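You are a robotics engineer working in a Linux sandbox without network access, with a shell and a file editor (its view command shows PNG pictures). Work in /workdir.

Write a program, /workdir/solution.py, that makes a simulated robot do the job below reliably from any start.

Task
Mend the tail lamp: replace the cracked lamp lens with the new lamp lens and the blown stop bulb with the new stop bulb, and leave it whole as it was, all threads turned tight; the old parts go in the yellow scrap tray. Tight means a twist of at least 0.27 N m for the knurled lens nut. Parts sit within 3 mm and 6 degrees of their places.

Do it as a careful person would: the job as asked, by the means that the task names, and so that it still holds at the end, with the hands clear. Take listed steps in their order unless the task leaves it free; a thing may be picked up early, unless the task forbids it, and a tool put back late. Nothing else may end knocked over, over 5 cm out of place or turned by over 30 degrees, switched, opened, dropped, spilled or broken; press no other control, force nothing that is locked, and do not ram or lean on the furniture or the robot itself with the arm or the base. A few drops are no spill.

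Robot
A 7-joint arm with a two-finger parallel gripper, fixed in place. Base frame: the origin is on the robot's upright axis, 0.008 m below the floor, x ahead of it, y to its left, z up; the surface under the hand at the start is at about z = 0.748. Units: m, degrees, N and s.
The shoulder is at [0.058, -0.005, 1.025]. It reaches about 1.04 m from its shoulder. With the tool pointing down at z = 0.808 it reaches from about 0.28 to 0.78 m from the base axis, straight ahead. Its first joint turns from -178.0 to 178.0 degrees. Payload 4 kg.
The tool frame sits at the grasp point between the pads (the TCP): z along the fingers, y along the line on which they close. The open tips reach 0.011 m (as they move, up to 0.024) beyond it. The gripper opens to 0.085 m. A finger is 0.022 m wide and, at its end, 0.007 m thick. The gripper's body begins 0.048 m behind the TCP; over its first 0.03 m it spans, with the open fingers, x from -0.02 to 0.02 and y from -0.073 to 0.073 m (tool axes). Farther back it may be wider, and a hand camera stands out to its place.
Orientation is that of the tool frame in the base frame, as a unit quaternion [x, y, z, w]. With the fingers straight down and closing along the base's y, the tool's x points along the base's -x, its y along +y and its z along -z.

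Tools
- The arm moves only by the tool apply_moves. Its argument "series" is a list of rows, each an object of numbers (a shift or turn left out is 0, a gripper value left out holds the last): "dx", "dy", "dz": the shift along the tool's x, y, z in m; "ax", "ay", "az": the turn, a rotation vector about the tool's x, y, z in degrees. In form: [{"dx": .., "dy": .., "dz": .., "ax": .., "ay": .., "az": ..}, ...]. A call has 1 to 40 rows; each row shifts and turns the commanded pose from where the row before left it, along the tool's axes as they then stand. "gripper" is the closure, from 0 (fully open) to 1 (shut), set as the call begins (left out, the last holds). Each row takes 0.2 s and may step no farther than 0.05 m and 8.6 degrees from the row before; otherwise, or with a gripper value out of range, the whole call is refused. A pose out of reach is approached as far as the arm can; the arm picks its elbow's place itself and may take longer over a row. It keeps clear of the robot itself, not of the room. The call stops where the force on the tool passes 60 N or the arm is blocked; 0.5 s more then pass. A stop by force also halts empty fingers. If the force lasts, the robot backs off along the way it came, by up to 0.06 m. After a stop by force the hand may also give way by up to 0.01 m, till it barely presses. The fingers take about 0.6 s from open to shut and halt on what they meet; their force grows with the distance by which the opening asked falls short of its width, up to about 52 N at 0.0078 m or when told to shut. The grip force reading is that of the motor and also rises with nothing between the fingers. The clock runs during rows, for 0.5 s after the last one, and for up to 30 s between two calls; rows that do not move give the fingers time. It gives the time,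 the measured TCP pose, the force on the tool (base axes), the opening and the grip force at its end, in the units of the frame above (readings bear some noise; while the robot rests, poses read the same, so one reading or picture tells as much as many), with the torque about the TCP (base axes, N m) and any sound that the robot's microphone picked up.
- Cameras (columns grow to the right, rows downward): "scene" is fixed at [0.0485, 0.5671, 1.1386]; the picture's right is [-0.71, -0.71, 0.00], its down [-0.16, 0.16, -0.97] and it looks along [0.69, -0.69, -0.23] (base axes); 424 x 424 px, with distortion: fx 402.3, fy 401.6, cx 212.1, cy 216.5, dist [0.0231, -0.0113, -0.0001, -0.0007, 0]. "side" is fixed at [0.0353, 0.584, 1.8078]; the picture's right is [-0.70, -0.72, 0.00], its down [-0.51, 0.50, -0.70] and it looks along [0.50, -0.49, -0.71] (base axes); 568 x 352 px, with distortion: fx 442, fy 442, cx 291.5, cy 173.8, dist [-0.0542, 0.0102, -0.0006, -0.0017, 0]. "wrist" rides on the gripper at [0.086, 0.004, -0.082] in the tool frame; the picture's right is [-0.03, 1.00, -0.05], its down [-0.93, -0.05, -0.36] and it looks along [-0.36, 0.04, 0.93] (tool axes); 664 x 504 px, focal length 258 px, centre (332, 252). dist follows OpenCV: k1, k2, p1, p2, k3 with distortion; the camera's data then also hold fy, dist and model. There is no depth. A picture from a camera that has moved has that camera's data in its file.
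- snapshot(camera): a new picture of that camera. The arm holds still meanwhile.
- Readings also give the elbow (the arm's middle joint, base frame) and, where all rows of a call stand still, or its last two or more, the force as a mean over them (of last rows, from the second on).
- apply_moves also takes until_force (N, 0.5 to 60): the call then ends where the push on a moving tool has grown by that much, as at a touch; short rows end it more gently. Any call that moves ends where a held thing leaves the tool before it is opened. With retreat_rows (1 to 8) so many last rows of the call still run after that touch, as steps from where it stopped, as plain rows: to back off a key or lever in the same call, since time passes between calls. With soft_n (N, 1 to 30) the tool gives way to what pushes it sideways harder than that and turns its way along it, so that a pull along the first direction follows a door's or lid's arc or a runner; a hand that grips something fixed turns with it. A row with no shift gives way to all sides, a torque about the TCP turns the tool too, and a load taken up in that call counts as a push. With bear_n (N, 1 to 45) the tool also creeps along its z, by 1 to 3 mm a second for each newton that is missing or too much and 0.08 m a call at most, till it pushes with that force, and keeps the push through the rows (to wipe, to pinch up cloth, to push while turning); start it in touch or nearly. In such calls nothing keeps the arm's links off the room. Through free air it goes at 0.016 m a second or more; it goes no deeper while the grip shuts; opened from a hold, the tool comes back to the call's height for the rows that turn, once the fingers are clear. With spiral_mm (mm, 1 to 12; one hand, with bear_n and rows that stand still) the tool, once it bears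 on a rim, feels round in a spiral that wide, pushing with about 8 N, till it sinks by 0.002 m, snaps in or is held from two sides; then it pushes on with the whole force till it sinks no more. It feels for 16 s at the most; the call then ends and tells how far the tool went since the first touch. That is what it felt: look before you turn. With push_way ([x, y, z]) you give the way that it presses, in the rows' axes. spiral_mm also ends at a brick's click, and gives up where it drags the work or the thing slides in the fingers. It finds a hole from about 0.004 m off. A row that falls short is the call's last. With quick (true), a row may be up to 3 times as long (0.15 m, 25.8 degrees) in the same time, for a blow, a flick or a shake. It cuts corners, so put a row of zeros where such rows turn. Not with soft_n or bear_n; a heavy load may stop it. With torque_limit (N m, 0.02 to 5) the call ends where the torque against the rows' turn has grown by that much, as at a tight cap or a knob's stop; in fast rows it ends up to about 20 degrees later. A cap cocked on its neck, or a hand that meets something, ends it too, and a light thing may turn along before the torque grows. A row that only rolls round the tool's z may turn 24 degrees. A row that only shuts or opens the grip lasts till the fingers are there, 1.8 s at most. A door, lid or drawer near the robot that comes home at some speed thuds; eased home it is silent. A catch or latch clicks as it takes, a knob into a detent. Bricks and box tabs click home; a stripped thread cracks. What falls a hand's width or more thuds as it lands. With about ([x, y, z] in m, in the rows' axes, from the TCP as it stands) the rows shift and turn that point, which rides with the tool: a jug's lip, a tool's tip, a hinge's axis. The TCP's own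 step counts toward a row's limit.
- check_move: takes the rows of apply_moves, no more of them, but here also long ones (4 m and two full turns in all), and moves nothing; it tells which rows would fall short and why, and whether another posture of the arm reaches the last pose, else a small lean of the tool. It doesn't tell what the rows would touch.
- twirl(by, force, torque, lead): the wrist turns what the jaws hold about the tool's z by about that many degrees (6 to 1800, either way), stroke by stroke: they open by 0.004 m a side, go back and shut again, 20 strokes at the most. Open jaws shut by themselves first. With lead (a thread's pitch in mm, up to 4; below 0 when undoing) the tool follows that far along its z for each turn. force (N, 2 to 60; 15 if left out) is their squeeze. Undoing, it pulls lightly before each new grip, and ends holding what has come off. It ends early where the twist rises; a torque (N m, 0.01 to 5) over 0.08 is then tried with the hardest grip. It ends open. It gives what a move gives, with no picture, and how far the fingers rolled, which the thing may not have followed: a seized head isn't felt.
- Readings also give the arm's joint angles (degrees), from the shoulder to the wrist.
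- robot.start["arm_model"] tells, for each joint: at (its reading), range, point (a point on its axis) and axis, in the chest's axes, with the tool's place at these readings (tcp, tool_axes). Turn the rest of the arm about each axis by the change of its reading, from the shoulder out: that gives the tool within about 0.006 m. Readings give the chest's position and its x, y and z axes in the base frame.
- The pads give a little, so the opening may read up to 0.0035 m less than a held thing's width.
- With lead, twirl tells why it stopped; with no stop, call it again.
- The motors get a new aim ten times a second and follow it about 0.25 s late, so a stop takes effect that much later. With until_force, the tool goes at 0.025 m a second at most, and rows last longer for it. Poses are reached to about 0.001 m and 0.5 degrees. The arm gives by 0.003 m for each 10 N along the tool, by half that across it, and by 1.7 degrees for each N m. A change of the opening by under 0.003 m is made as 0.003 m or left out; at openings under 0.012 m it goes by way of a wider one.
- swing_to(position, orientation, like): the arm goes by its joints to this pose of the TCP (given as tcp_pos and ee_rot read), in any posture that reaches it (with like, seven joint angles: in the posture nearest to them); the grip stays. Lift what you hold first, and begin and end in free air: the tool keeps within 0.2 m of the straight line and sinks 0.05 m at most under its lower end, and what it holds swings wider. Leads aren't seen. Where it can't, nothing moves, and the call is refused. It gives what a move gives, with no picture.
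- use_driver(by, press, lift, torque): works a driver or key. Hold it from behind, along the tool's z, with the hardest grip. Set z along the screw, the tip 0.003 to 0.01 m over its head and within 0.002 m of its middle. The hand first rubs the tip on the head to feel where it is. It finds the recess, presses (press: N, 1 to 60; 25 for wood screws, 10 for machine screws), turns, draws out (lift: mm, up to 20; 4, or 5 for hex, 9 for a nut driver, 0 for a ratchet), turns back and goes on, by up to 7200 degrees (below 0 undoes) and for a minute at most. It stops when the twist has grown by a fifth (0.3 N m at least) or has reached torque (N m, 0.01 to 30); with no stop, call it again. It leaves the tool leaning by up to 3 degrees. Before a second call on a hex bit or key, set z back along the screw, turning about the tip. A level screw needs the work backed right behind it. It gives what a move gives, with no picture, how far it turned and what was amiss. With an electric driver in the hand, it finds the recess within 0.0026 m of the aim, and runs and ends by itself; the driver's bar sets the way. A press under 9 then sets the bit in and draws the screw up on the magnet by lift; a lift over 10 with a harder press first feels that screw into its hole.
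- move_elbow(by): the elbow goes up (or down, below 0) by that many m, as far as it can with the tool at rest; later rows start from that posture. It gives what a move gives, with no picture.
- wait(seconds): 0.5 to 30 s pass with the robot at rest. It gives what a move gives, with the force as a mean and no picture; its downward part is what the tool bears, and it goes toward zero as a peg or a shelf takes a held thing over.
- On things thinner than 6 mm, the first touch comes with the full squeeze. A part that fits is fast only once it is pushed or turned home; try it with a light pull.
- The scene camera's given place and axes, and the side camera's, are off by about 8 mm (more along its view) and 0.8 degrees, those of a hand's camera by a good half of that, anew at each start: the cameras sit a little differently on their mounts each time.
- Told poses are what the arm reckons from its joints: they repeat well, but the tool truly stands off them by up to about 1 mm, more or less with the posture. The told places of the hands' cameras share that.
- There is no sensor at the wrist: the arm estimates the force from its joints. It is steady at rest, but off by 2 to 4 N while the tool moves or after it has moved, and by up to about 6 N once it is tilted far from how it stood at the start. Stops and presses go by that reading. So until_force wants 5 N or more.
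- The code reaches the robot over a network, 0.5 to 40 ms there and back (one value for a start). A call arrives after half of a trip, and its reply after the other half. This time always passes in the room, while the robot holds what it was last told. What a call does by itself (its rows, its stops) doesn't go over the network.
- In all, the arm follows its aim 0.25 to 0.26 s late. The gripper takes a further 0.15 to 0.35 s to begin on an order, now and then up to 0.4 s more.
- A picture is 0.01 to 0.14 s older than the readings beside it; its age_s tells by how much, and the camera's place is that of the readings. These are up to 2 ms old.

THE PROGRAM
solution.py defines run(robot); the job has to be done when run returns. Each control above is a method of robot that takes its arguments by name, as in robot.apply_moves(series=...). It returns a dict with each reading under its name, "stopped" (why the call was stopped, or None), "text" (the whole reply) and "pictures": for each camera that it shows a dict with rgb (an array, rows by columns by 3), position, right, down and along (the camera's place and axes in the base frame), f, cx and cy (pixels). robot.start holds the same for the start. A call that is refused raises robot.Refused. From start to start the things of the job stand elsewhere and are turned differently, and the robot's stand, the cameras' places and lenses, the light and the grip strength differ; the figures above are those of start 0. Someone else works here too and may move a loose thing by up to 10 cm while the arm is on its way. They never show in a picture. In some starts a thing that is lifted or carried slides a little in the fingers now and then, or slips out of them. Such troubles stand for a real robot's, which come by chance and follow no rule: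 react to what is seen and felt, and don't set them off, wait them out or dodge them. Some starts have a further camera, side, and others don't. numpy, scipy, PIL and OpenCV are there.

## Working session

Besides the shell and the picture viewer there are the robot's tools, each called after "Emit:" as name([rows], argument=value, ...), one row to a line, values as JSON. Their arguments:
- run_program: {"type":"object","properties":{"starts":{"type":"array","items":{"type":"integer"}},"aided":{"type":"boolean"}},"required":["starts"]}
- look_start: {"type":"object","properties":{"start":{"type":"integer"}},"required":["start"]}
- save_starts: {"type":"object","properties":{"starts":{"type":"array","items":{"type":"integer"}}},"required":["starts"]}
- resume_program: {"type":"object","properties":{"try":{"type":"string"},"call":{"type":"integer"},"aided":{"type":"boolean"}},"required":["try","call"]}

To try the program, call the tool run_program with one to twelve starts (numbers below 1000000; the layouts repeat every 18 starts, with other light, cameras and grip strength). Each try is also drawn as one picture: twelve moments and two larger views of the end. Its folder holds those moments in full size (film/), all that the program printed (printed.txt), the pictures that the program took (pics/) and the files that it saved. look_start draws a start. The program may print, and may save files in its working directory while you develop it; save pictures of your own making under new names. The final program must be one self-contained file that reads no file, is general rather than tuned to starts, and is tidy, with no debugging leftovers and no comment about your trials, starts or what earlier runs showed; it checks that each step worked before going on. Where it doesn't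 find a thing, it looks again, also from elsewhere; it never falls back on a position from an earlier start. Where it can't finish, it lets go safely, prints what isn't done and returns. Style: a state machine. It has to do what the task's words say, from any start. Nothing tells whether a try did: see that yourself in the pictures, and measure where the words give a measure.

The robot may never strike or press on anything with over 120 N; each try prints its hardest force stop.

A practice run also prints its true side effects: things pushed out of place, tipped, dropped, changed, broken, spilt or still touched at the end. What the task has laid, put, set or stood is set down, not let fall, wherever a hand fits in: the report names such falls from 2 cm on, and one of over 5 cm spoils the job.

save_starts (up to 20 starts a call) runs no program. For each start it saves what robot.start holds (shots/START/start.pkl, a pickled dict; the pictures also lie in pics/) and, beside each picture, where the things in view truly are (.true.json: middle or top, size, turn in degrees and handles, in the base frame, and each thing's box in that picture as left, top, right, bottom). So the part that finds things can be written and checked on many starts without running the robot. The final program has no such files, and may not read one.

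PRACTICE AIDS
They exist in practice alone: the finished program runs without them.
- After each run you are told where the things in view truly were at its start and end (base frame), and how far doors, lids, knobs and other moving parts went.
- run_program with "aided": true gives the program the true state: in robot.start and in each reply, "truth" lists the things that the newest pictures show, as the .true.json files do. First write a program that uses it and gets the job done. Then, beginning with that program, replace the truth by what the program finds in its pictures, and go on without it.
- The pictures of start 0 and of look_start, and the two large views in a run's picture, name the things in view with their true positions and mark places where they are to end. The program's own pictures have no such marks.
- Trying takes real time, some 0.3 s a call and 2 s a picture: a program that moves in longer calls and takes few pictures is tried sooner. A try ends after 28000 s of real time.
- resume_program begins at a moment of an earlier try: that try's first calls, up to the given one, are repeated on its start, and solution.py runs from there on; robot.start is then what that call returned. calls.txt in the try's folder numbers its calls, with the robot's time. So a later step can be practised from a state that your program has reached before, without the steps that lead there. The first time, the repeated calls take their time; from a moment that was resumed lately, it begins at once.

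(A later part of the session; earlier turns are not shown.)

```bash
cd /workdir && cat src/60_job.py dev/probe.py dev/v.py
```

```text
# --------------------------------------------------------------------------------------------- job

PITCH = 0.001  # of the nut's thread
STROKE = 260.0  # the turn of the wrist between two grips
TIGHT = 0.27  # N m


class Job(Handler):
    """The state machine. A state returns the next one, or raises Setback to be tried again."""

    def __init__(self, robot):
        super().__init__(robot)
        self.setbacks = Counter()
        self.lens_seat = None

    def run(self):
        state = self.find_lamp
        while state:
            try:
                state = state()
            except (Setback, self.arm.robot.Refused) as trouble:
                print(f"{state.__name__}: {trouble}")
                self.setbacks[state] += 1
                if self.setbacks[state] > 1 or isinstance(trouble, Dropped):
                    return

    def lamp_point(self, z, x=0.0):
        return self.bench.lamp.at(np.array([x, 0, z]))

    def find_lamp(self):
        bench, attempt = self.bench, self.setbacks[self.find_lamp]
        self.arm.unwind(bench.overview(bench.ahead - 20))
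        centre = bench.on_table(self.arm.shoulder) + 0.65 * heading(bench.ahead)
        found = find_things(LAMP, bench.survey(attempt), centre, 0.5, 1.0, [0.01, 0.01, 0.01, 0, 0, 8])
        if not found:
            raise Setback("the lamp is not in view")
        bench.measure_lamp(found[0])
        lamp = bench.lamp
        self.lens_seat = Pose(self.lamp_point(LENS_SEAT), lamp.pose.R)
        if leaflet := find_leaflet(bench.overviews, lamp.pose.p, bench.ahead):
            bench.things[LEAFLET] = leaflet
        for name in (SCRAP_TRAY, NEW_LENS, NEW_BULB):
            if found := bench.candidates(name, bench.overviews, lamp.pose.p, 0.6):
                bench.things[name] = found[0]
            else:
                bench.locate(name)
        return self.unscrew_nut

    # The nut is turned in strokes, with the tool's axis on the stud.

    def at_nut(self, wrist, height):
        """The tool over the stud, with its last joint at about that angle."""
        stud = self.lamp_point(0)
        return Pose(stud, pointing_down(self.bench.outward(stud) + 180 + wrist)).at_height(height)

    def regrip_nut(self, wrist):
        arm = self.arm
        goal = self.at_nut(wrist, arm.pose.p[2])
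        arm.grip(0.036)
        arm.roll(arm.joints[6] - wrist if False else wrap(arm.posture(arm.pose)[6]) - wrist)
        arm.settle(goal)
        arm.take(2 * NUT_RADIUS * self.bench.size, hard=True)

    def nut_is_free(self):
        """A light pull: either the nut comes up with the hand, or the hand goes back."""
        arm = self.arm
        start = arm.pose.p[2]
        arm.rise(0.003)
        if arm.pose.p[2] > start + 0.0015:
            arm.rise(0.003)
            if arm.pose.p[2] > start + 0.004:
                return True
            arm.rise(-0.003)
        arm.rise(-0.003)
        return False

    def unscrew_nut(self):
        arm, bench = self.arm, self.bench
        nut = Thing(NUT, Pose(self.lamp_point(LENS_TOP)), bench.size)
        tool = self.at_nut(-STROKE / 2, nut.pose.p[2] + NUT_DEPTH)
        arm.grip(0.04)
        bench.travel(tool.shifted(0.03 * Z))
        self.close_on(LENS_NUT, nut, Grasp(tool, 0.04, 2 * NUT_RADIUS * bench.size, 0), hard=True)
        for _ in range(16):
            arm.roll(-STROKE, -PITCH * STROKE / 360)
            if self.nut_is_free():
                arm.rise(0.02, 0.005)
                return self.park_nut
            self.regrip_nut(-STROKE / 2)
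        self.release()
        raise Setback("the nut does not come off")

    def park_nut(self):
        self.put_aside(upright(0 * Z, 60), 0.06)
        return self.lift_old_lens

    def lift_old_lens(self):
        arm, bench = self.arm, self.bench
        lens = Thing(LENS, self.lens_seat, bench.size)
        bench.things[LAMP] = Thing(OPEN_LAMP, bench.lamp.pose, bench.size)
        places = list(self.tray_places(lens, np.eye(3)))

        def cost(grasp):
            hold = lens.pose.inverse() * grasp.tool
            onward = min(demerit + norm(arm.lean_needed(pose * hold)) + 3 * max(0, 5 - arm.ease(arm.within_reach(pose * hold))) for demerit, pose in places)
            return grasp.demerit + 3 * bench.cost(grasp.tool, grasp.opening) + onward

        grasp = min((grasp for grasp in lens_grasps(lens) if abs(lens.local(grasp.tool.at(0.01 * Z))[0]) < 0.001), key=cost)
        arm.grip(grasp.opening)
        bench.travel(grasp.tool.shifted(0.045 * Z))
        self.close_on(OLD_LENS, lens, grasp)
        arm.rise(STUD_TOP - LENS_SEAT + 0.015, 0.006)
        return self.scrap_part

    def scrap_part(self):
        arm, bench, name = self.arm, self.bench, self.held
        rest = bench.carried().pose.R
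        rest = turn(-bearing(rest[:, 0]) * Z) @ rest
        for _ in range(3):
            places = sorted(self.tray_places(bench.load, rest), key=lambda pair: pair[0] + norm(arm.lean_needed(pair[1] * bench.load.pose.inverse())))
            _, goal = min(places[:300], key=lambda pair: pair[0] + self.placing_cost(pair[1], round(arm.opening + 0.012, 3)))
            bench.travel((goal * bench.load.pose.inverse()).shifted(0.11 * Z))
            view = bench.look()
            self.check_hold(view)
            tray, _ = fit(bench.things[SCRAP_TRAY], [view], ON_TABLE, 4, others=[bench.carried()])
            if tray.support > 0.35 and norm(tray.pose.p - bench.things[SCRAP_TRAY].pose.p) < 0.005:
                self.set_down(goal)
                return self.pull_old_bulb if name == OLD_LENS else self.fetch_bulb
            bench.locate(SCRAP_TRAY)
        raise Setback("the tray is not where it was seen")

    def bulb_from_above(self):
        """The stop bulb in its socket, and the best grasp on it."""
        bench = self.bench
        bulb = Thing(BULB, Pose(self.lamp_point(GLOBE_SEAT, -SOCKET_X)), bench.size)
        tools = [reaching(bulb.pose.p, bearing(bench.lamp.pose.x) + flip, depth=0.011) for flip in (0, 180)]
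        return bulb, Grasp(min(tools, key=lambda tool: bench.cost(tool, 0.04)), 0.04, 2 * GLOBE_RADIUS * bench.size, 0)

    def pull_old_bulb(self):
        arm, bench = self.arm, self.bench
        views = bench.look_at(self.lamp_point(GLOBE_SEAT), [(60, 0)], 0.11)
        stop, flasher = (tint_at(views, "amber", self.lamp_point(GLOBE_SEAT, x) + ring(0.007, 0)).mean() for x in (-SOCKET_X, SOCKET_X))
        if stop > flasher + 0.2:
            bench.things[LAMP] = bench.lamp.put(bench.lamp.pose.turned(180 * Z))
        bulb, grasp = self.bulb_from_above()
        arm.grip(grasp.opening)
        bench.travel(grasp.tool.shifted(0.035 * Z))
        self.close_on(OLD_BULB, bulb, grasp, hard=True)
        arm.rise(0.035, 0.002)
        if arm.pose.p[2] < grasp.tool.p[2] + 0.025:
            raise Setback("the blown bulb does not come out")
        return self.scrap_part

    def fetch_bulb(self):
        bulb = self.bench.locate(NEW_BULB)
        grasp = self.best_grasp(NEW_BULB, slanting_grasps(bulb))
        if self.grasp_cost(NEW_BULB, grasp) < 6:
            self.pick(NEW_BULB, grasp)
            return self.insert_bulb
        self.pick(NEW_BULB, self.best_grasp(NEW_BULB, bulb_grasps(bulb)))
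        return self.turn_bulb

    def turn_bulb(self):
        """Lay the bulb where and how it can be taken from behind."""
        bench = self.bench
        lying = bench.carried().pose.R

        def cost(goal):
            return sum(bench.cost(next(slanting_grasps(bench.load.put(goal.turned(skew * Z)))).tool, 0.038) for skew in (-25, 25))

        self.put_aside([Pose(GLOBE_RADIUS * bench.size * Z, turn(yaw * Z) @ lying) for yaw in range(0, 360, 20)], 0.07, cost)
        return self.fetch_bulb

    def offer(self, goal, clearance):
        """Bring the load over its place on the lamp, and line the two up in one picture."""
        arm, bench = self.arm, self.bench
        bench.travel((goal * bench.load.pose.inverse()).shifted((clearance + 0.012) * Z))
        view = bench.look()
        self.check_hold(view)
        lamp, _ = fit(Thing(BOARD, bench.lamp.pose, bench.size), [view], [0.0005, 0.0005, 0.0003], 2, others=[bench.carried()])
        tool = (goal * bench.load.pose.inverse())
        arm.settle(tool.shifted((clearance + 0.004) * Z))
        return tool

    def feel_in(self, tool, slack):
        """Lower the load to its seat, feeling round for it if need be; tells whether it got there."""
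        arm = self.arm
        for _ in range(3):
            arm.move(arm.pose.at_height(tool.p[2] - 0.006), 0.003, until_force=6)
            if arm.pose.p[2] < tool.p[2] + slack:
                return True
            arm.rest(3, bear_n=8, spiral_mm=4, push_way=(-Z @ arm.pose.R).tolist())
            if arm.pose.p[2] < tool.p[2] + slack:
                return True
        return False

    def insert_bulb(self):
        self.arm.sounds = ""
        goal = min(upright(self.lamp_point(GLOBE_SEAT, -SOCKET_X), 10), key=self.placing_cost)
        if not self.feel_in(self.offer(goal, SOCKET_TOP - GLOBE_SEAT - BULB_FOOT), 0.004):
            self.arm.rise(0.03)
            raise Setback("the bulb does not enter its socket")
        self.release()
        return self.press_bulb

    def press_bulb(self):
        arm = self.arm
        bulb, grasp = self.bulb_from_above()
        arm.grip(grasp.opening)
        self.bench.travel(grasp.tool.shifted(0.035 * Z))
        self.close_on(NEW_BULB, bulb, grasp, hard=True)
        idle, pushes = arm.force[2], 0
        while "snap" not in arm.sounds and arm.force[2] - idle < 44 and pushes < 16:
            arm.move(arm.pose.shifted(-0.003 * Z))
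            pushes += 1
        arm.rise(0.003 * pushes - 0.001, 0.005)
        self.release()
        if "snap" not in arm.sounds:
            raise Setback("the bulb has not snapped home")
        return self.fetch_lens

    def fetch_lens(self):
        bench = self.bench
        bench.things[NEW_BULB] = self.bulb_from_above()[0]
        lens = bench.locate(NEW_LENS)

        def onward(grasp):
            return grasp._replace(demerit=grasp.demerit + 3 * bench.cost(self.lens_seat * lens.pose.inverse() * grasp.tool, grasp.opening, [NEW_LENS]))

        self.pick(NEW_LENS, self.best_grasp(NEW_LENS, map(onward, lens_grasps(lens))))
        return self.seat_lens

    def seat_lens(self):
        if not self.feel_in(self.offer(self.lens_seat, STUD_TOP - LENS_SEAT), 0.003):
            self.arm.rise(0.06)
            raise Setback("the lens does not go down on its gasket")
        self.release(self.lens_seat)
        return self.fetch_nut

    def fetch_nut(self):
        nut = self.bench.locate(LENS_NUT)
        self.pick(LENS_NUT, self.best_grasp(LENS_NUT, nut_grasps(nut)))
        return self.start_nut

    def start_nut(self):
        arm, bench = self.arm, self.bench
        bench.load = bench.load.put(Pose(bench.load.pose.p, turn(180 * X)))
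        goal = Pose(self.lamp_point(LENS_TOP), self.at_nut(STROKE / 2, 0).R @ bench.load.pose.R)
        if not self.feel_in(self.offer(goal, STUD_TOP - LENS_TOP), 0.0075):
            arm.rise(0.03)
            raise Setback("the nut does not find the stud")
        arm.take(2 * NUT_RADIUS * bench.size, hard=True)
        arm.rise(-0.002)
        arm.roll(STROKE, PITCH * STROKE / 360, 12, torque_limit=0.3)
        arm.rise(0.002)
        if self.nut_is_free():
            arm.rise(0.02)
            raise Setback("the thread has not taken")
        return self.tighten_nut

    def tighten_nut(self):
        arm = self.arm
        for _ in range(14):
            self.regrip_nut(STROKE / 2)
            if arm.roll(STROKE, PITCH * STROKE / 360, 16, torque_limit=0.3):
                break
        self.regrip_nut(40)
        arm.rest(3)
        idle, twists = arm.twist, []
        for _ in range(12):
            arm.roll(4)
            twists.append(arm.twist - idle)
            if max(twists) > 0.55:
                break
        self.release()
        print("twists", np.round(twists, 2))
        return self.inspect

    def inspect(self):
        self.bench.travel(self.bench.overview(self.bench.ahead - 8))
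        self.bench.look()


def run(robot):
    Job(robot).run()


# ---- dev probe
import pickle,sys,time,traceback
np.set_printoptions(precision=4, suppress=True, linewidth=220)
_L=open('log.txt','w'); _S=dict(t=0,T={},n=0,calls=0,fresh=set())
def _log(*a): print(f"{_S['t']:6.1f} #{_S['calls']}",*a,file=_L,flush=True)
def _who(): return '<'.join(f.name for f in traceback.extract_stack()[::-1][2:9] if f.name not in('send','move','_w','run','_run','go','<genexpr>','_call','_fit','_look'))[:44]
class _R:
    def __init__(s,r): s._r=r; s.start=r.start; s.Refused=r.Refused
    def __getattr__(s,k):
        def _call(**kw):
            _S['calls']+=1
            rep=getattr(s._r,k)(**kw); _S['t']=rep.get('t',_S['t']); _S['rep']=rep
            if k=='snapshot':
                _S['fresh']={t['name'] for t in rep.get('truth') or []}
                for t in rep.get('truth') or []: _S['T'][t['name']]=t
            else:
                o={a:(round(b,3) if isinstance(b,float) else b) for a,b in kw.items() if a in('gripper','until_force','bear_n','torque_limit','by')}
                _log(' ',_who(),len(kw.get('series',[])),o or '',(np.array(rep['tcp_pos'])*1000).round(1),'F',rep['force'],'Tz',rep['ft_torque'][2],'w',rep['grip_width'],rep['grasp_force'],'q',[round(rep['joint angles'][j]) for j in (2,5,6)],rep['stopped'] or '',*[l for l in rep['text'].splitlines() if l.startswith('heard')])
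            return rep
        return _call
_NAMES={OLD_LENS:'cracked lamp lens',NEW_LENS:'new lamp lens',OLD_BULB:'blown stop bulb',NEW_BULB:'new stop bulb',LENS_NUT:'knurled lens nut',SCRAP_TRAY:'yellow scrap tray'}
def _err(name,thing,frame=None):
    t=_S['T'].get(_NAMES.get(name))
    if not t or 'centre' not in t or _NAMES[name] not in _S['fresh']: return f'sup {getattr(thing,"support",-1):.2f}'
    e=(thing.centre()-t['centre'])*1000
    return f"err {(e if frame is None else e@frame).round(1)} tilt {angle_between(thing.pose.z,Z):.1f}/{t['tilt']} sup {getattr(thing,'support',-1):.2f}"
_look0=Bench.look
def _look(s):
    v=_look0(s); n=_S['n']=_S['n']+1; pic=dict(_S['rep']['pictures']['wrist']); rgb=pic.pop('rgb')
    pk=lambda t:(t.pose.p,t.pose.R,t.size)
    pickle.dump(dict(pic=pic,p=s.arm.pose.p,R=s.arm.pose.R,w=s.arm.opening,truth=dict(_S['T']),fresh=_S['fresh'],mount=(s.mount.p,s.mount.R),who=_who(),held=_S['job'].held,load=s.load and pk(s.load),things={k:pk(t) for k,t in s.things.items()},table=s.table,size=s.size),open(f'x_{n:03d}.pkl','wb'))
    cv2.imwrite(f'x_{n:03d}.png',rgb[...,::-1]); _log('LOOK',n,_who(),(s.arm.pose.local(v.told.at([0,.03,.12]))*1000).round(1)); return v
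Bench.look=_look
_fit0=fit
def _fit(thing,views,*a,**k):
    r=_fit0(thing,views,*a,**k); w=_who()
    if not w.startswith('find_things'): _log('FIT',w,'moved',((r[0].centre()-thing.centre())*1000).round(1),turn_vector(r[0].pose.R@thing.pose.R.T).round(1),f'sup {r[0].support:.2f}')
    return r
fit=_fit
def _wrap(cls,name,after):
    f=getattr(cls,name)
    def _w(s,*a,**k):
        r=f(s,*a,**k); after(s,r,*a); return r
    _w.__name__=name; setattr(cls,name,_w)
_wrap(Bench,'candidates',lambda s,r,name,*a:_log('CAND',name,[_err(name,t) for t in r[:3]]))
def _ml(s,r,*a):
    t=_S['T'].get('knurled lens nut')
    _log('LAMP',t and ((s.lamp.at(Z*(LENS_TOP+NUT_HEIGHT/2))-t['centre'])*1000).round(1),round(s.size,3),round(s.table,4),(s.mount.p*1000).round(1),turn_vector(s.mount.R).round(2))
_wrap(Bench,'measure_lamp',_ml)
_ch=Handler.check_hold
def _w(s,*a,**k):
    b=_err(s.held,s.bench.carried(),s.arm.pose.R); r=_ch(s,*a,**k); _log('HOLD',s.held,'before',b,'after',_err(s.held,s.bench.carried(),s.arm.pose.R),(s.bench.load.pose.p*1000).round(1)); return r
Handler.check_hold=_w
_wrap(Handler,'best_grasp',lambda s,g,name,*a:_log('GRASP',name,f'cost {s.grasp_cost(name,g):.1f} demerit {g.demerit:.1f} lean {norm(s.arm.lean_needed(g.tool)):.1f} bench {s.bench.cost(g.tool,g.opening,[name]):.1f}',g.opening,s.arm.posture(g.tool).round()))
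def _state(name):
    f=getattr(Job,name)
    def _w(s,*a,**k):
        if not a and sys._getframe(1).f_code.co_name=='run': _log('STATE',name,f'cpu {time.process_time():.0f}')
        try: return f(s,*a,**k)
        except Exception as e:
            _log('EXC',name,repr(e)); raise
    _w.__name__=name; setattr(Job,name,_w)
for _n,_f in list(vars(Job).items()):
    if callable(_f) and _n not in('run','__init__'): _state(_n)
def run(robot):
    for t in robot.start.get('truth') or []: _S['T'][t['name']]=t
    _S['job']=Job(_R(robot)); _S['job'].run(); _log('END')
import glob,pickle,sys,time,os
exec(''.join(open(f).read() for f in sorted(glob.glob('/workdir/src/*.py'))))
np.set_printoptions(precision=4, suppress=True, linewidth=200)
STARTS=sorted(int(d.split('/')[-1]) for d in glob.glob('/workdir/data/*'))
def raw(path):
    d=pickle.load(open(path+'.pkl','rb')); d['pic']['rgb']=cv2.imread(path+'.png')[...,::-1]; return d
def load(path,mount=Pose()):
    d=raw(path); tool=Pose(d['p'],d['R'])
    v=View(d['pic'],mount,Thing(hand_parts(d['w']),tool)); v.d=d; v.T=d['truth']; v.tool=tool; v.w=d['w']; v.raw=d['pic']['rgb']; v.name='/'.join(path.split('/')[-2:]); return v
def overlay(v,things,zoom=3,half=None,centre=None,others=()):
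    pts=[v.project(t.at(v.outline(t,others)[0])) for t in things]
    allp=np.vstack(pts) if sum(map(len,pts)) else np.array([[332,252.]])
    c=(allp.min(0)+allp.max(0))/2 if centre is None else np.array(centre,float)
    if half is None: half=(allp.max(0)-allp.min(0)).max()/2+8
    size=zoom if zoom>20 else int(2*half*zoom); k=size/(2*half)
    M=np.array([[k,0,-k*(c[0]-half)],[0,k,-k*(c[1]-half)]])
    im=cv2.warpAffine(np.ascontiguousarray(v.raw[...,::-1]),M,(size,size),flags=cv2.INTER_CUBIC)
    for p,col in zip(pts,itertools.cycle([(0,255,0),(255,255,0),(255,0,255)])):
        for q in p@M[:,:2].T+M[:,2]: cv2.circle(im,(int(q[0]*16),int(q[1]*16)),10,col,-1,cv2.LINE_AA,4)
    cv2.putText(im,v.name,(3,12),0,0.45,(255,255,255),1)
    return im
def sheet(ims,cols,name='m1'):
    ims=list(ims)
    while len(ims)%cols: ims.append(np.zeros_like(ims[0]))
    cv2.imwrite(f'/workdir/pics/{name}.png',np.vstack([np.hstack(ims[k:k+cols]) for k in range(0,len(ims),cols)]))
def true_lamp(T):
    t=T['cracked lamp lens']; return Pose([*t['centre'][:2],T['new lamp lens']['foot_top_z'][0]],turn(t['yaw']*Z)), t['size'][0]/0.127
def rect(v,origin,ax,ay,w,h,ppm=8,grid=5):
    "picture rectified to a plane, mm grid"
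    u,t=np.meshgrid(np.arange(-w*ppm//2,w*ppm//2)/ppm/1000,-np.arange(-h*ppm//2,h*ppm//2)/ppm/1000)
    px=v.project(origin+u[...,None]*ax+t[...,None]*ay).astype(np.float32)
    im=cv2.remap(np.ascontiguousarray(v.raw[...,::-1]),px,None,cv2.INTER_CUBIC)
    for a in range(-(w//2//grid)*grid,w//2+1,grid):
        for b in range(-(h//2//grid)*grid,h//2+1,grid):
            cv2.circle(im,(w*ppm//2+a*ppm,h*ppm//2-b*ppm),2 if a%(2*grid)==0 and b%(2*grid)==0 else 1,(0,255,0) if a and b else (255,255,0),-1)
    return im
def old(path,mount=Pose()):
    d=pickle.load(open('/workdir/runs/'+path.replace('/','_start0/x_')+'.pkl','rb')); R=d['R']; R=R.as_matrix() if hasattr(R,'as_matrix') else R
    tool=Pose(d['tcp'],R); v=View(d,mount,Thing(hand_parts(d['w']),tool)); v.T=d['truth']; v.tool=tool; v.w=d['w']; v.raw=d['rgb']; v.name=path; return v
def cal(n):
    p,R,s,mp,mR=pickle.load(open('/workdir/dev/cal.pkl','rb'))[n]; return Pose(p,R),s,Pose(mp,mR)
```

```bash
cd /workdir && grep -v '#[0-9]*   ' runs/018_start0/log.txt | tail -n +88 | cut -c1-200; echo; tail -n 62 runs/018_start0/log.txt | cut -c1-210
```

```text
 398.4 #268 CAND lens nut ['err [418.2 585.    0.5] tilt 0.0/0 sup 0.18', 'err [473.6 359.    0.5] tilt 0.0/0 sup 0.18', 'err [394.2 563.9   0.5] tilt 0.0/0 sup 0.16']
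 401.1 #270 LOOK 37 look_at<look_closely<locate<fetch_nut [14.4  8.4 16.8]
 405.1 #272 LOOK 38 look_at<look_closely<locate<fetch_nut [15.   8.2 16.8]
 405.1 #272 CAND lens nut []
 410.1 #274 LOOK 39 look_at<look_closely<locate<fetch_nut [14.8  7.7 16.9]
 413.6 #276 LOOK 40 look_at<look_closely<locate<fetch_nut [14.8  8.  16.9]
 413.6 #276 CAND lens nut ['err [-363.2  234.4    0.7] tilt 0.0/0 sup 0.30', 'err [-363.7  144.9    0.4] tilt 0.0/0 sup 0.28', 'err [-313.4  224.8    0.4] tilt 0.0/0 sup 0.23']
 414.9 #278 LOOK 41 look_at<look_closely<locate<fetch_nut [14.7  7.9 17.1]
 418.4 #280 LOOK 42 look_at<look_closely<locate<fetch_nut [14.6  8.  17. ]
 418.4 #280 CAND lens nut ['err [-394.1  294.5    0.5] tilt 0.0/0 sup 0.24', 'err [-394.7  321.1    0.5] tilt 0.0/0 sup 0.22', 'err [-427.   287.     0.5] tilt 0.0/0 sup 0.13']
 420.9 #282 LOOK 43 survey<locate<fetch_nut<<module> [14.5  8.3 16.7]
 423.0 #284 LOOK 44 survey<locate<fetch_nut<<module> [14.6  8.2 17. ]
 424.4 #286 LOOK 45 survey<locate<fetch_nut<<module> [14.7  8.1 16.8]
 425.7 #288 LOOK 46 survey<locate<fetch_nut<<module> [15.   8.1 16.9]
 425.7 #288 CAND lens nut ['err [ 0.5 -2.8  0.5] tilt 0.0/0 sup 0.54', 'err [-278.5  -53.8    0.5] tilt 0.0/0 sup 0.35', 'err [225.1 436.5   0.4] tilt 0.0/0 sup 0.26']
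 429.0 #290 LOOK 47 look_at<look_closely<locate<fetch_nut [15.   7.9 17.1]
 432.8 #292 LOOK 48 look_at<look_closely<locate<fetch_nut [14.6  8.  16.8]
 432.8 #292 CAND lens nut ['err [-0.4 -0.2  0.2] tilt 0.0/0 sup 0.33']
 434.5 #294 LOOK 49 look_at<look_closely<locate<fetch_nut [14.6  8.2 16.7]
 438.4 #296 LOOK 50 look_at<look_closely<locate<fetch_nut [14.8  7.9 16.9]
 438.4 #296 CAND lens nut ['err [-0.1 -1.8 -0.1] tilt 0.0/0 sup 0.35', 'err [  4.  -15.1   0.5] tilt 0.0/0 sup 0.09']
 442.2 #299 LOOK 51 look_at<look_closely<locate<fetch_nut [14.7  7.9 17. ]
 445.9 #301 LOOK 52 look_at<look_closely<locate<fetch_nut [14.9  8.  16.9]
 445.9 #301 CAND lens nut ['err [-335.5   66.     0.5] tilt 0.0/0 sup 0.20', 'err [-266.6  -11.8    0.5] tilt 0.0/0 sup 0.21', 'err [-339.6  -52.3    0.6] tilt 0.0/0 sup 0.19']
 447.6 #303 LOOK 53 look_at<look_closely<locate<fetch_nut [14.5  8.2 16.8]
 451.4 #305 LOOK 54 look_at<look_closely<locate<fetch_nut [15.   8.  16.9]
 451.4 #305 CAND lens nut ['err [-384.7    7.     0.5] tilt 0.0/0 sup 0.25', 'err [-380.5  152.5    0.5] tilt 0.0/0 sup 0.16', 'err [-477.3  105.7    0.5] tilt 0.0/0 sup 0.16']
 455.9 #307 LOOK 55 look_at<look_closely<locate<fetch_nut [14.8  7.9 16.7]
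 459.7 #309 LOOK 56 look_at<look_closely<locate<fetch_nut [14.4  7.9 16.9]
 459.7 #309 CAND lens nut []
 464.3 #311 LOOK 57 survey<locate<fetch_nut<<module> [14.8  8.  17.1]
 466.8 #313 LOOK 58 survey<locate<fetch_nut<<module> [14.7  8.2 17. ]
 468.9 #315 LOOK 59 survey<locate<fetch_nut<<module> [14.7  8.3 16.7]
 471.4 #317 LOOK 60 survey<locate<fetch_nut<<module> [14.7  8.1 17. ]
 471.4 #317 CAND lens nut ['err [-0.4 -3.6  0.1] tilt 0.0/0 sup 0.49', 'err [-273.8   -7.     0.6] tilt 0.0/0 sup 0.33', 'err [-197.3 -169.9    0.5] tilt 0.0/0 sup 0.31']
 476.7 #319 LOOK 61 look_at<look_closely<locate<fetch_nut [15.   8.3 17.2]
 480.5 #321 LOOK 62 look_at<look_closely<locate<fetch_nut [14.6  8.3 16.9]
 480.5 #321 CAND lens nut ['err [ 0.3 -2.1  0.3] tilt 0.0/0 sup 0.39']
 482.2 #323 LOOK 63 look_at<look_closely<locate<fetch_nut [14.4  8.1 17.1]
 485.8 #325 LOOK 64 look_at<look_closely<locate<fetch_nut [14.8  7.8 17. ]
 485.8 #325 CAND lens nut ['err [-0.2 -1.  -0.1] tilt 0.0/0 sup 0.36']
 488.2 #327 LOOK 65 look_at<look_closely<locate<fetch_nut [14.6  7.9 17.2]
 491.8 #329 LOOK 66 look_at<look_closely<locate<fetch_nut [14.8  8.2 16.9]
 491.8 #329 CAND lens nut ['err [-354.8  110.4    0.5] tilt 0.0/0 sup 0.37', 'err [-355.1   22.3    0.4] tilt 0.0/0 sup 0.29', 'err [-422.3  -36.4    0.4] tilt 0.0/0 sup 0.20']
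 493.4 #331 LOOK 67 look_at<look_closely<locate<fetch_nut [14.8  7.9 17. ]
 497.0 #333 LOOK 68 look_at<look_closely<locate<fetch_nut [14.9  8.  17. ]
 497.0 #333 CAND lens nut ['err [-386.8  186.7    0.6] tilt 0.0/0 sup 0.18', 'err [-381.2  221.8    0.5] tilt 0.0/0 sup 0.18', 'err [-380.8  239.7    0.7] tilt 0.0/0 sup 0.18']
 500.4 #335 LOOK 69 look_at<look_closely<locate<fetch_nut [14.6  8.2 16.9]
 503.9 #337 LOOK 70 look_at<look_closely<locate<fetch_nut [15.   7.9 16.8]
 503.9 #337 CAND lens nut ['err [-248.1  -40.2    0.7] tilt 0.0/0 sup 0.29', 'err [-307.3  -95.5    0.3] tilt 0.0/0 sup 0.21', 'err [-259.6 -150.9    0.6] tilt 0.0/0 sup 0.20']
 506.4 #340 LOOK 71 look_at<look_closely<locate<fetch_nut [14.7  8.2 17. ]
 510.7 #342 LOOK 72 look_at<look_closely<locate<fetch_nut [14.6  7.9 17.1]
 510.7 #342 CAND lens nut ['err [-348.9   -4.8    0.1] tilt 0.0/0 sup 0.28', 'err [-272.3    2.6    0.4] tilt 0.0/0 sup 0.22', 'err [-208.1 -151.7    0.8] tilt 0.0/0 sup 0.21']
 510.7 #342 EXC fetch_nut Setback('the lens nut is nowhere to be seen')
 510.7 #342 STATE fetch_nut cpu 24
 513.1 #344 LOOK 73 survey<locate<fetch_nut<<module> [14.7  8.  17. ]
 515.6 #346 LOOK 74 survey<locate<fetch_nut<<module> [14.7  8.1 17. ]
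 518.9 #349 LOOK 75 survey<locate<fetch_nut<<module> [14.5  8.2 17. ]
 521.3 #351 LOOK 76 survey<locate<fetch_nut<<module> [14.5  8.3 16.8]
 521.3 #351 CAND lens nut ['err [-0.7 -3.9  0.2] tilt 0.0/0 sup 0.48', 'err [-208.9 -122.6    0.5] tilt 0.0/0 sup 0.38', 'err [-229.1 -134.1    0.6] tilt 0.0/0 sup 0.36']
 526.7 #353 LOOK 77 look_at<look_closely<locate<fetch_nut [14.8  7.9 17. ]
 530.3 #355 LOOK 78 look_at<look_closely<locate<fetch_nut [14.6  7.9 17.2]
 530.3 #355 CAND lens nut ['err [ 0.3 -1.8  0.2] tilt 0.0/0 sup 0.35']
 532.0 #357 LOOK 79 look_at<look_closely<locate<fetch_nut [14.7  8.2 16.9]
 535.5 #359 LOOK 80 look_at<look_closely<locate<fetch_nut [14.8  8.1 17.2]
 535.5 #359 CAND lens nut ['err [-0.1 -0.9 -0. ] tilt 0.0/0 sup 0.35']
 537.7 #361 LOOK 81 look_at<look_closely<locate<fetch_nut [14.6  7.9 17.2]
 541.3 #363 LOOK 82 look_at<look_closely<locate<fetch_nut [14.6  8.2 17. ]
 541.3 #363 CAND lens nut ['err [-311.6  -62.7    0.7] tilt 0.0/0 sup 0.29', 'err [-224.4  -84.3    0.7] tilt 0.0/0 sup 0.27', 'err [-260.6   -2.3    0.4] tilt 0.0/0 sup 0.22']
 542.7 #365 LOOK 83 look_at<look_closely<locate<fetch_nut [14.5  8.2 17. ]
 546.3 #367 LOOK 84 look_at<look_closely<locate<fetch_nut [14.5  8.1 16.8]
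 546.3 #367 CAND lens nut ['err [-385.9  -16.1    0.4] tilt 0.0/0 sup 0.29', 'err [-357.2   59.8    0.6] tilt 0.0/0 sup 0.23', 'err [-385.6   41.2    0.7] tilt 0.0/0 sup 0.21']
 547.9 #369 LOOK 85 look_at<look_closely<locate<fetch_nut [14.8  8.  16.9]
 552.7 #372 LOOK 86 look_at<look_closely<locate<fetch_nut [14.7  7.9 16.8]
 552.7 #372 CAND lens nut ['err [-308.3 -118.9    0.4] tilt 0.0/0 sup 0.23', 'err [-276.   -10.4    0.5] tilt 0.0/0 sup 0.21', 'err [-256.5  -74.6    0.5] tilt 0.0/0 sup 0.20']
 554.3 #374 LOOK 87 look_at<look_closely<locate<fetch_nut [14.8  8.1 17. ]
 557.9 #376 LOOK 88 look_at<look_closely<locate<fetch_nut [14.7  7.9 17.2]
 557.9 #376 CAND lens nut ['err [-387.4    2.4    0.6] tilt 0.0/0 sup 0.22', 'err [-345.5   11.6    0.6] tilt 0.0/0 sup 0.20', 'err [-316.5 -275.1    0.5] tilt 0.0/0 sup 0.19']
 561.1 #378 LOOK 89 survey<locate<fetch_nut<<module> [14.8  8.1 16.9]
 562.9 #380 LOOK 90 survey<locate<fetch_nut<<module> [14.4  8.3 17.1]
 565.3 #383 LOOK 91 survey<locate<fetch_nut<<module> [14.5  8.3 16.9]
 565.3 #383 CAND lens nut ['err [-0.6 -2.9  0.3] tilt 0.0/0 sup 0.52', 'err [496.7 517.9   0.5] tilt 0.0/0 sup 0.31', 'err [226.5 437.5   0.5] tilt 0.0/0 sup 0.27']
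 569.4 #385 LOOK 92 look_at<look_closely<locate<fetch_nut [14.7  7.9 16.8]
 574.3 #388 LOOK 93 look_at<look_closely<locate<fetch_nut [14.8  8.  16.9]
 574.3 #388 CAND lens nut ['err [ 0. -1. -0.] tilt 0.0/0 sup 0.38']
 575.3 #390 LOOK 94 look_at<look_closely<locate<fetch_nut [14.5  8.1 17. ]
 578.9 #392 LOOK 95 look_at<look_closely<locate<fetch_nut [14.9  8.3 17.2]
 578.9 #392 CAND lens nut ['err [-0.1 -1.1 -0.2] tilt 0.0/0 sup 0.41']
 578.9 #392 GRASP lens nut cost 0.0 demerit 0.0 lean 0.0 bench 0.0 0.038 [-13.  48.   0.  87.  -0.  45.  -2.]
 583.6 #396 LOOK 96 pick<fetch_nut<<module><_run_code [14.8  8.2 16.9]
 583.6 #396 FIT pick<fetch_nut<<module><_run_code moved [-1.2  1.1 -0. ] [ 0.   0.  -0.1] sup 0.66
 593.1 #405 LOOK 97 pick<fetch_nut<<module><_run_code [14.7  8.  16.9]
 593.1 #405 FIT check_hold<pick<fetch_nut moved [-0.7  0.4  0.3] [0.3 0.9 0. ] sup 0.67
 593.1 #405 HOLD lens nut before err [-0.8  0.2 -0.2] tilt 0.0/0 sup -1.00 after err [-1.5 -0.  -0.5] tilt 0.9/0 sup -1.00 [-1.2 -0.1 27.6]
 593.1 #405 STATE start_nut cpu 29
 600.8 #410 LOOK 98 offer<start_nut<<module> [14.6  7.9 17. ]
 600.8 #410 FIT check_hold<offer<start_nut moved [ 0.1 -0.4 -0.5] [-1.5 -1.2 -0. ] sup 0.75
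 600.8 #410 HOLD lens nut before err [-1.5 -0.8 -0.5] tilt 0.2/0 sup -1.00 after err [-1.8 -0.9  0. ] tilt 2.1/0 sup -1.00 [-1.9 -0.3 28.1]
 600.8 #410 FIT offer<start_nut<<module> moved [ 0.  -0.3  0.4] [0. 0. 0.] sup 0.65
 615.3 #421 STATE tighten_nut cpu 29
 666.2 #458 STATE inspect cpu 29
 669.8 #461 LOOK 99 inspect<<module><_run_code<_run_module_as_ma [14.8  8.1 17.1]
 669.8 #461 END

 594.4 #406   travel<offer<start_nut 4  [ 582.3 -121.6  890.1] F [0.1, 0.6, 0.9] Tz 0.06 w 0.0232 29.8 q [-3, 60, -3] 
 598.8 #407   travel<offer<start_nut 19  [713.   -1.7 888.5] F [-0.4, -0.1, 0.8] Tz 0.02 w 0.0232 30.0 q [-33, 81, 117] 
 600.1 #408   raise_elbow<travel<offer<start_nut 0 {'by': 0.15} [712.9  -1.7 889. ] F [-1.5, 0.5, 1.1] Tz 0.03 w 0.0232 30.5 q [-17, 79, 123] 
 600.8 #409   travel<offer<start_nut 1  [712.7  -2.6 880.4] F [-0.4, 0.1, 1.6] Tz 0.05 w 0.0232 30.9 q [-17, 77, 123] 
 600.8 #410 LOOK 98 offer<start_nut<<module> [14.6  7.9 17. ]
 600.8 #410 FIT check_hold<offer<start_nut moved [ 0.1 -0.4 -0.5] [-1.5 -1.2 -0. ] sup 0.75
 600.8 #410 HOLD lens nut before err [-1.5 -0.8 -0.5] tilt 0.2/0 sup -1.00 after err [-1.8 -0.9  0. ] tilt 2.1/0 sup -1.00 [-1.9 -0.3 28.1]
 600.8 #410 FIT offer<start_nut<<module> moved [ 0.  -0.3  0.4] [0. 0. 0.] sup 0.65
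 601.6 #411   settle<offer<start_nut 1  [713.3  -1.4 871.7] F [-0.5, 0.7, -0.3] Tz 0.11 w 0.0232 30.7 q [-18, 78, 124] 
 602.4 #412   settle<offer<start_nut 1  [713.1  -1.5 871.2] F [-0.8, 1.2, -0.1] Tz 0.08 w 0.0232 30.7 q [-18, 78, 124] 
 603.1 #413   settle<offer<start_nut 1  [712.8  -2.3 872.1] F [-1.2, 1.0, 0.6] Tz 0.06 w 0.0232 30.4 q [-18, 79, 124] 
 603.9 #414   settle<offer<start_nut 1  [713.3  -2.1 872.5] F [-2.2, 1.2, 1.2] Tz -0.02 w 0.0232 30.6 q [-18, 79, 125] 
 605.6 #415   feel_in<start_nut 7 {'until_force': 6} [713.7  -2.7 865.6] F [-0.7, -0.1, 1.7] Tz 0.13 w 0.0232 30.6 q [-18, 78, 124] stopped in row 6: the force on the tool changed by as much as was asked; the c
 606.8 #416   rest<grip<take<start_nut 1 {'gripper': 1.0} [713.2  -1.7 866. ] F [-0.9, -0.6, 1.5] Tz 0.08 w 0.0232 50.7 q [-18, 78, 124] 
 607.5 #417   rise<start_nut 1  [713.5  -1.7 866. ] F [-1.2, -0.8, 4.1] Tz 0.09 w 0.0232 51.3 q [-18, 78, 124] 
 613.2 #418   roll<start_nut<<module> 22 {'torque_limit': 0.3} [713.7  -2.6 862.1] F [0.4, -3.4, -4.1] Tz 0.08 w 0.0227 51.2 q [31, 80, -117] 
 613.9 #419   rise<start_nut 1  [713.7  -2.6 862.1] F [1.4, -3.4, -6.4] Tz 0.08 w 0.0227 50.6 q [31, 80, -117] 
 614.6 #420   rise<nut_is_free<start_nut 1  [713.7  -2.6 862.1] F [3.0, -3.4, -10.5] Tz 0.09 w 0.0227 50.5 q [31, 80, -117] 
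 615.3 #421   rise<nut_is_free<start_nut 1  [713.7  -2.6 862.1] F [2.3, -3.6, -7.2] Tz 0.08 w 0.0227 50.2 q [31, 80, -117] 
 615.3 #421 STATE tighten_nut cpu 29
 617.3 #422   rest<grip<regrip_nut<tighten_nut 1 {'gripper': 0.576} [713.7  -2.5 862.2] F [-1.0, 0.7, 1.1] Tz 0.06 w 0.036 0.1 q [31, 80, -117] 
 622.0 #423   roll<regrip_nut<tighten_nut 11  [713.1  -2.6 865.9] F [-1.6, 1.0, 0.6] Tz 0.13 w 0.036 0.0 q [-48, 84, 113] 
 622.8 #424   settle<regrip_nut<tighten_nut 1  [712.9  -2.3 861.9] F [-0.7, 1.1, 0.4] Tz 0.12 w 0.036 0.0 q [-48, 81, 111] 
 623.5 #425   settle<regrip_nut<tighten_nut 1  [713.7  -3.  862.4] F [-0.1, 0.8, 0.4] Tz 0.04 w 0.036 0.1 q [-47, 81, 111] 
 624.2 #426   settle<regrip_nut<tighten_nut 1  [713.   -2.1 862.4] F [-0.4, 1.6, 1.9] Tz 0.09 w 0.036 0.0 q [-48, 81, 112] 
 625.0 #427   settle<regrip_nut<tighten_nut 1  [713.6  -3.1 861.3] F [-1.0, 1.2, 1.9] Tz 0.13 w 0.036 0.0 q [-47, 81, 112] 
 626.1 #428   rest<grip<take<regrip_nut<tighten_nut 1 {'gripper': 1.0} [713.5  -3.3 861.6] F [-1.8, 0.2, 1.1] Tz 0.08 w 0.0237 51.4 q [-47, 81, 111] 
 630.5 #429   roll<tighten_nut<<module> 17 {'torque_limit': 0.3} [713.7  -1.8 860.6] F [-1.0, 1.0, 0.2] Tz 0.16 w 0.0232 51.8 q [62, 86, -106] 
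 631.6 #430   rest<grip<regrip_nut<tighten_nut 1 {'gripper': 0.576} [713.8  -3.2 862.2] F [-1.1, 0.0, 0.6] Tz 0.13 w 0.036 0.1 q [62, 87, -107] 
 636.2 #431   roll<regrip_nut<tighten_nut 11  [713.5  -3.5 860.9] F [-0.7, 0.1, 1.0] Tz 0.06 w 0.036 0.1 q [-54, 83, 109] 
 636.9 #432   settle<regrip_nut<tighten_nut 1  [713.4  -2.5 861.2] F [-0.5, 0.6, 1.5] Tz 0.01 w 0.036 0.0 q [-54, 83, 109] 
 637.6 #433   settle<regrip_nut<tighten_nut 1  [713.4  -2.3 860.3] F [-0.3, 0.4, 1.3] Tz 0.02 w 0.036 0.1 q [-54, 83, 109] 
 638.6 #434   settle<regrip_nut<tighten_nut 1  [712.6  -2.8 860.4] F [-1.1, 1.0, 0.3] Tz 0.01 w 0.036 0.1 q [-54, 83, 109] 
 639.3 #435   settle<regrip_nut<tighten_nut 1  [714.   -2.6 861.1] F [-0.7, 0.3, 1.3] Tz -0.04 w 0.036 0.0 q [-54, 83, 109] 
 640.4 #436   rest<grip<take<regrip_nut<tighten_nut 1 {'gripper': 1.0} [714.1  -3.8 862.1] F [-0.8, -0.4, 1.6] Tz -0.1 w 0.0237 52.1 q [-54, 83, 109] 
 647.5 #437   roll<tighten_nut<<module> 17 {'torque_limit': 0.3} [713.9  -1.  861.1] F [-2.0, 0.9, 2.2] Tz 0.15 w 0.0237 52.0 q [36, 78, -95] stopped in row 17: the torque grew by the amount asked; the commande
 648.4 #438   rest<grip<regrip_nut<tighten_nut 1 {'gripper': 0.576} [713.9  -1.  861.2] F [-0.9, 0.6, 1.9] Tz 0.19 w 0.0365 0.0 q [36, 78, -95] 
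 651.0 #439   roll<regrip_nut<tighten_nut 7  [713.7  -2.6 861. ] F [-1.1, 1.1, 1.4] Tz 0.03 w 0.0365 0.1 q [-52, 82, 20] 
 651.7 #440   settle<regrip_nut<tighten_nut 1  [713.4  -1.4 861. ] F [-1.6, 1.0, 0.9] Tz 0.05 w 0.0365 0.0 q [-52, 82, 20] 
 652.4 #441   settle<regrip_nut<tighten_nut 1  [713.6  -2.6 861.2] F [-2.1, 0.9, 1.4] Tz -0.01 w 0.0365 0.2 q [-52, 82, 20] 
 653.1 #442   settle<regrip_nut<tighten_nut 1  [713.5  -2.6 861. ] F [-0.9, 0.6, 0.8] Tz 0.01 w 0.0365 0.1 q [-52, 82, 20] 
 654.2 #443   rest<grip<take<regrip_nut<tighten_nut 1 {'gripper': 1.0} [712.6  -2.9 861.1] F [-2.0, 0.8, 0.9] Tz 0.05 w 0.0237 51.9 q [-52, 83, 20] 
 655.3 #444   rest<tighten_nut<<module> 3  [712.6  -2.9 861.1] F [-2.2, 1.2, 0.8] Tz 0.04 w 0.0237 51.8 q [-52, 83, 20] 
 656.0 #445   roll<tighten_nut<<module> 1  [712.6  -2.8 861.1] F [-0.1, 0.5, 0.1] Tz 0.08 w 0.0237 51.9 q [-52, 83, 16] 
 656.7 #446   roll<tighten_nut<<module> 1  [712.5  -2.8 861.1] F [-1.3, 1.0, 1.0] Tz 0.05 w 0.0237 51.7 q [-52, 83, 12] 
 657.4 #447   roll<tighten_nut<<module> 1  [712.5  -2.7 861.1] F [-0.4, 0.1, 0.6] Tz 0.1 w 0.0237 52.1 q [-51, 82, 8] 
 658.1 #448   roll<tighten_nut<<module> 1  [712.5  -2.7 861.1] F [-0.7, 0.7, 1.0] Tz 0.11 w 0.0237 51.6 q [-50, 82, 4] 
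 658.9 #449   roll<tighten_nut<<module> 1  [712.5  -2.6 861.1] F [-3.5, 0.9, 1.2] Tz 0.14 w 0.0237 51.9 q [-49, 82, 0] 
 659.8 #450   roll<tighten_nut<<module> 1  [712.5  -2.6 861. ] F [-3.3, 3.2, 1.8] Tz 0.12 w 0.0237 51.4 q [-48, 82, -3] 
 660.5 #451   roll<tighten_nut<<module> 1  [712.4  -2.5 861. ] F [-3.0, 1.7, 1.7] Tz 0.14 w 0.0237 51.9 q [-48, 81, -7] 
 661.2 #452   roll<tighten_nut<<module> 1  [712.4  -2.4 861. ] F [-3.9, 2.1, 1.1] Tz 0.09 w 0.0237 51.8 q [-47, 81, -10] 
 661.9 #453   roll<tighten_nut<<module> 1  [712.4  -2.4 861. ] F [-2.7, 2.7, 0.3] Tz 0.0 w 0.0237 52.0 q [-46, 81, -14] 
 662.6 #454   roll<tighten_nut<<module> 1  [712.4  -2.5 861. ] F [-3.4, 3.9, 1.9] Tz 0.07 w 0.0237 52.1 q [-45, 81, -18] 
 663.3 #455   roll<tighten_nut<<module> 1  [712.4  -2.4 861. ] F [-3.4, 1.3, 1.2] Tz 0.03 w 0.0237 51.4 q [-46, 81, -22] 
 664.0 #456   roll<tighten_nut<<module> 1  [712.5  -2.4 861. ] F [-2.6, 3.1, 1.3] Tz -0.12 w 0.0237 51.8 q [-45, 81, -26] 
 665.1 #457   rest<grip<release<tighten_nut 1 {'gripper': 0.58} [712.9  -3.2 861.1] F [-1.1, 0.6, 0.5] Tz -0.18 w 0.0352 0.0 q [-45, 81, -26] 
 666.2 #458   rise<release<tighten_nut 3  [712.5  -2.9 901. ] F [-1.0, 1.4, 1.7] Tz 0.03 w 0.0352 0.1 q [-45, 86, -24] 
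 666.2 #458 STATE inspect cpu 29
 668.3 #459   travel<inspect 6  [ 583.6  -76.  1067.1] F [0.2, 0.5, 1.2] Tz 0.15 w 0.0352 0.1 q [-61, 55, -25] 
 669.8 #460   raise_elbow<travel<inspect<<module> 0 {'by': 0.15} [ 583.9  -75.8 1067.2] F [-0.6, 0.1, 1.0] Tz 0.17 w 0.0352 0.1 q [-42, 51, -15] 
 669.8 #461 LOOK 99 inspect<<module><_run_code<_run_module_as_ma [14.8  8.1 17.1]
 669.8 #461 END
```

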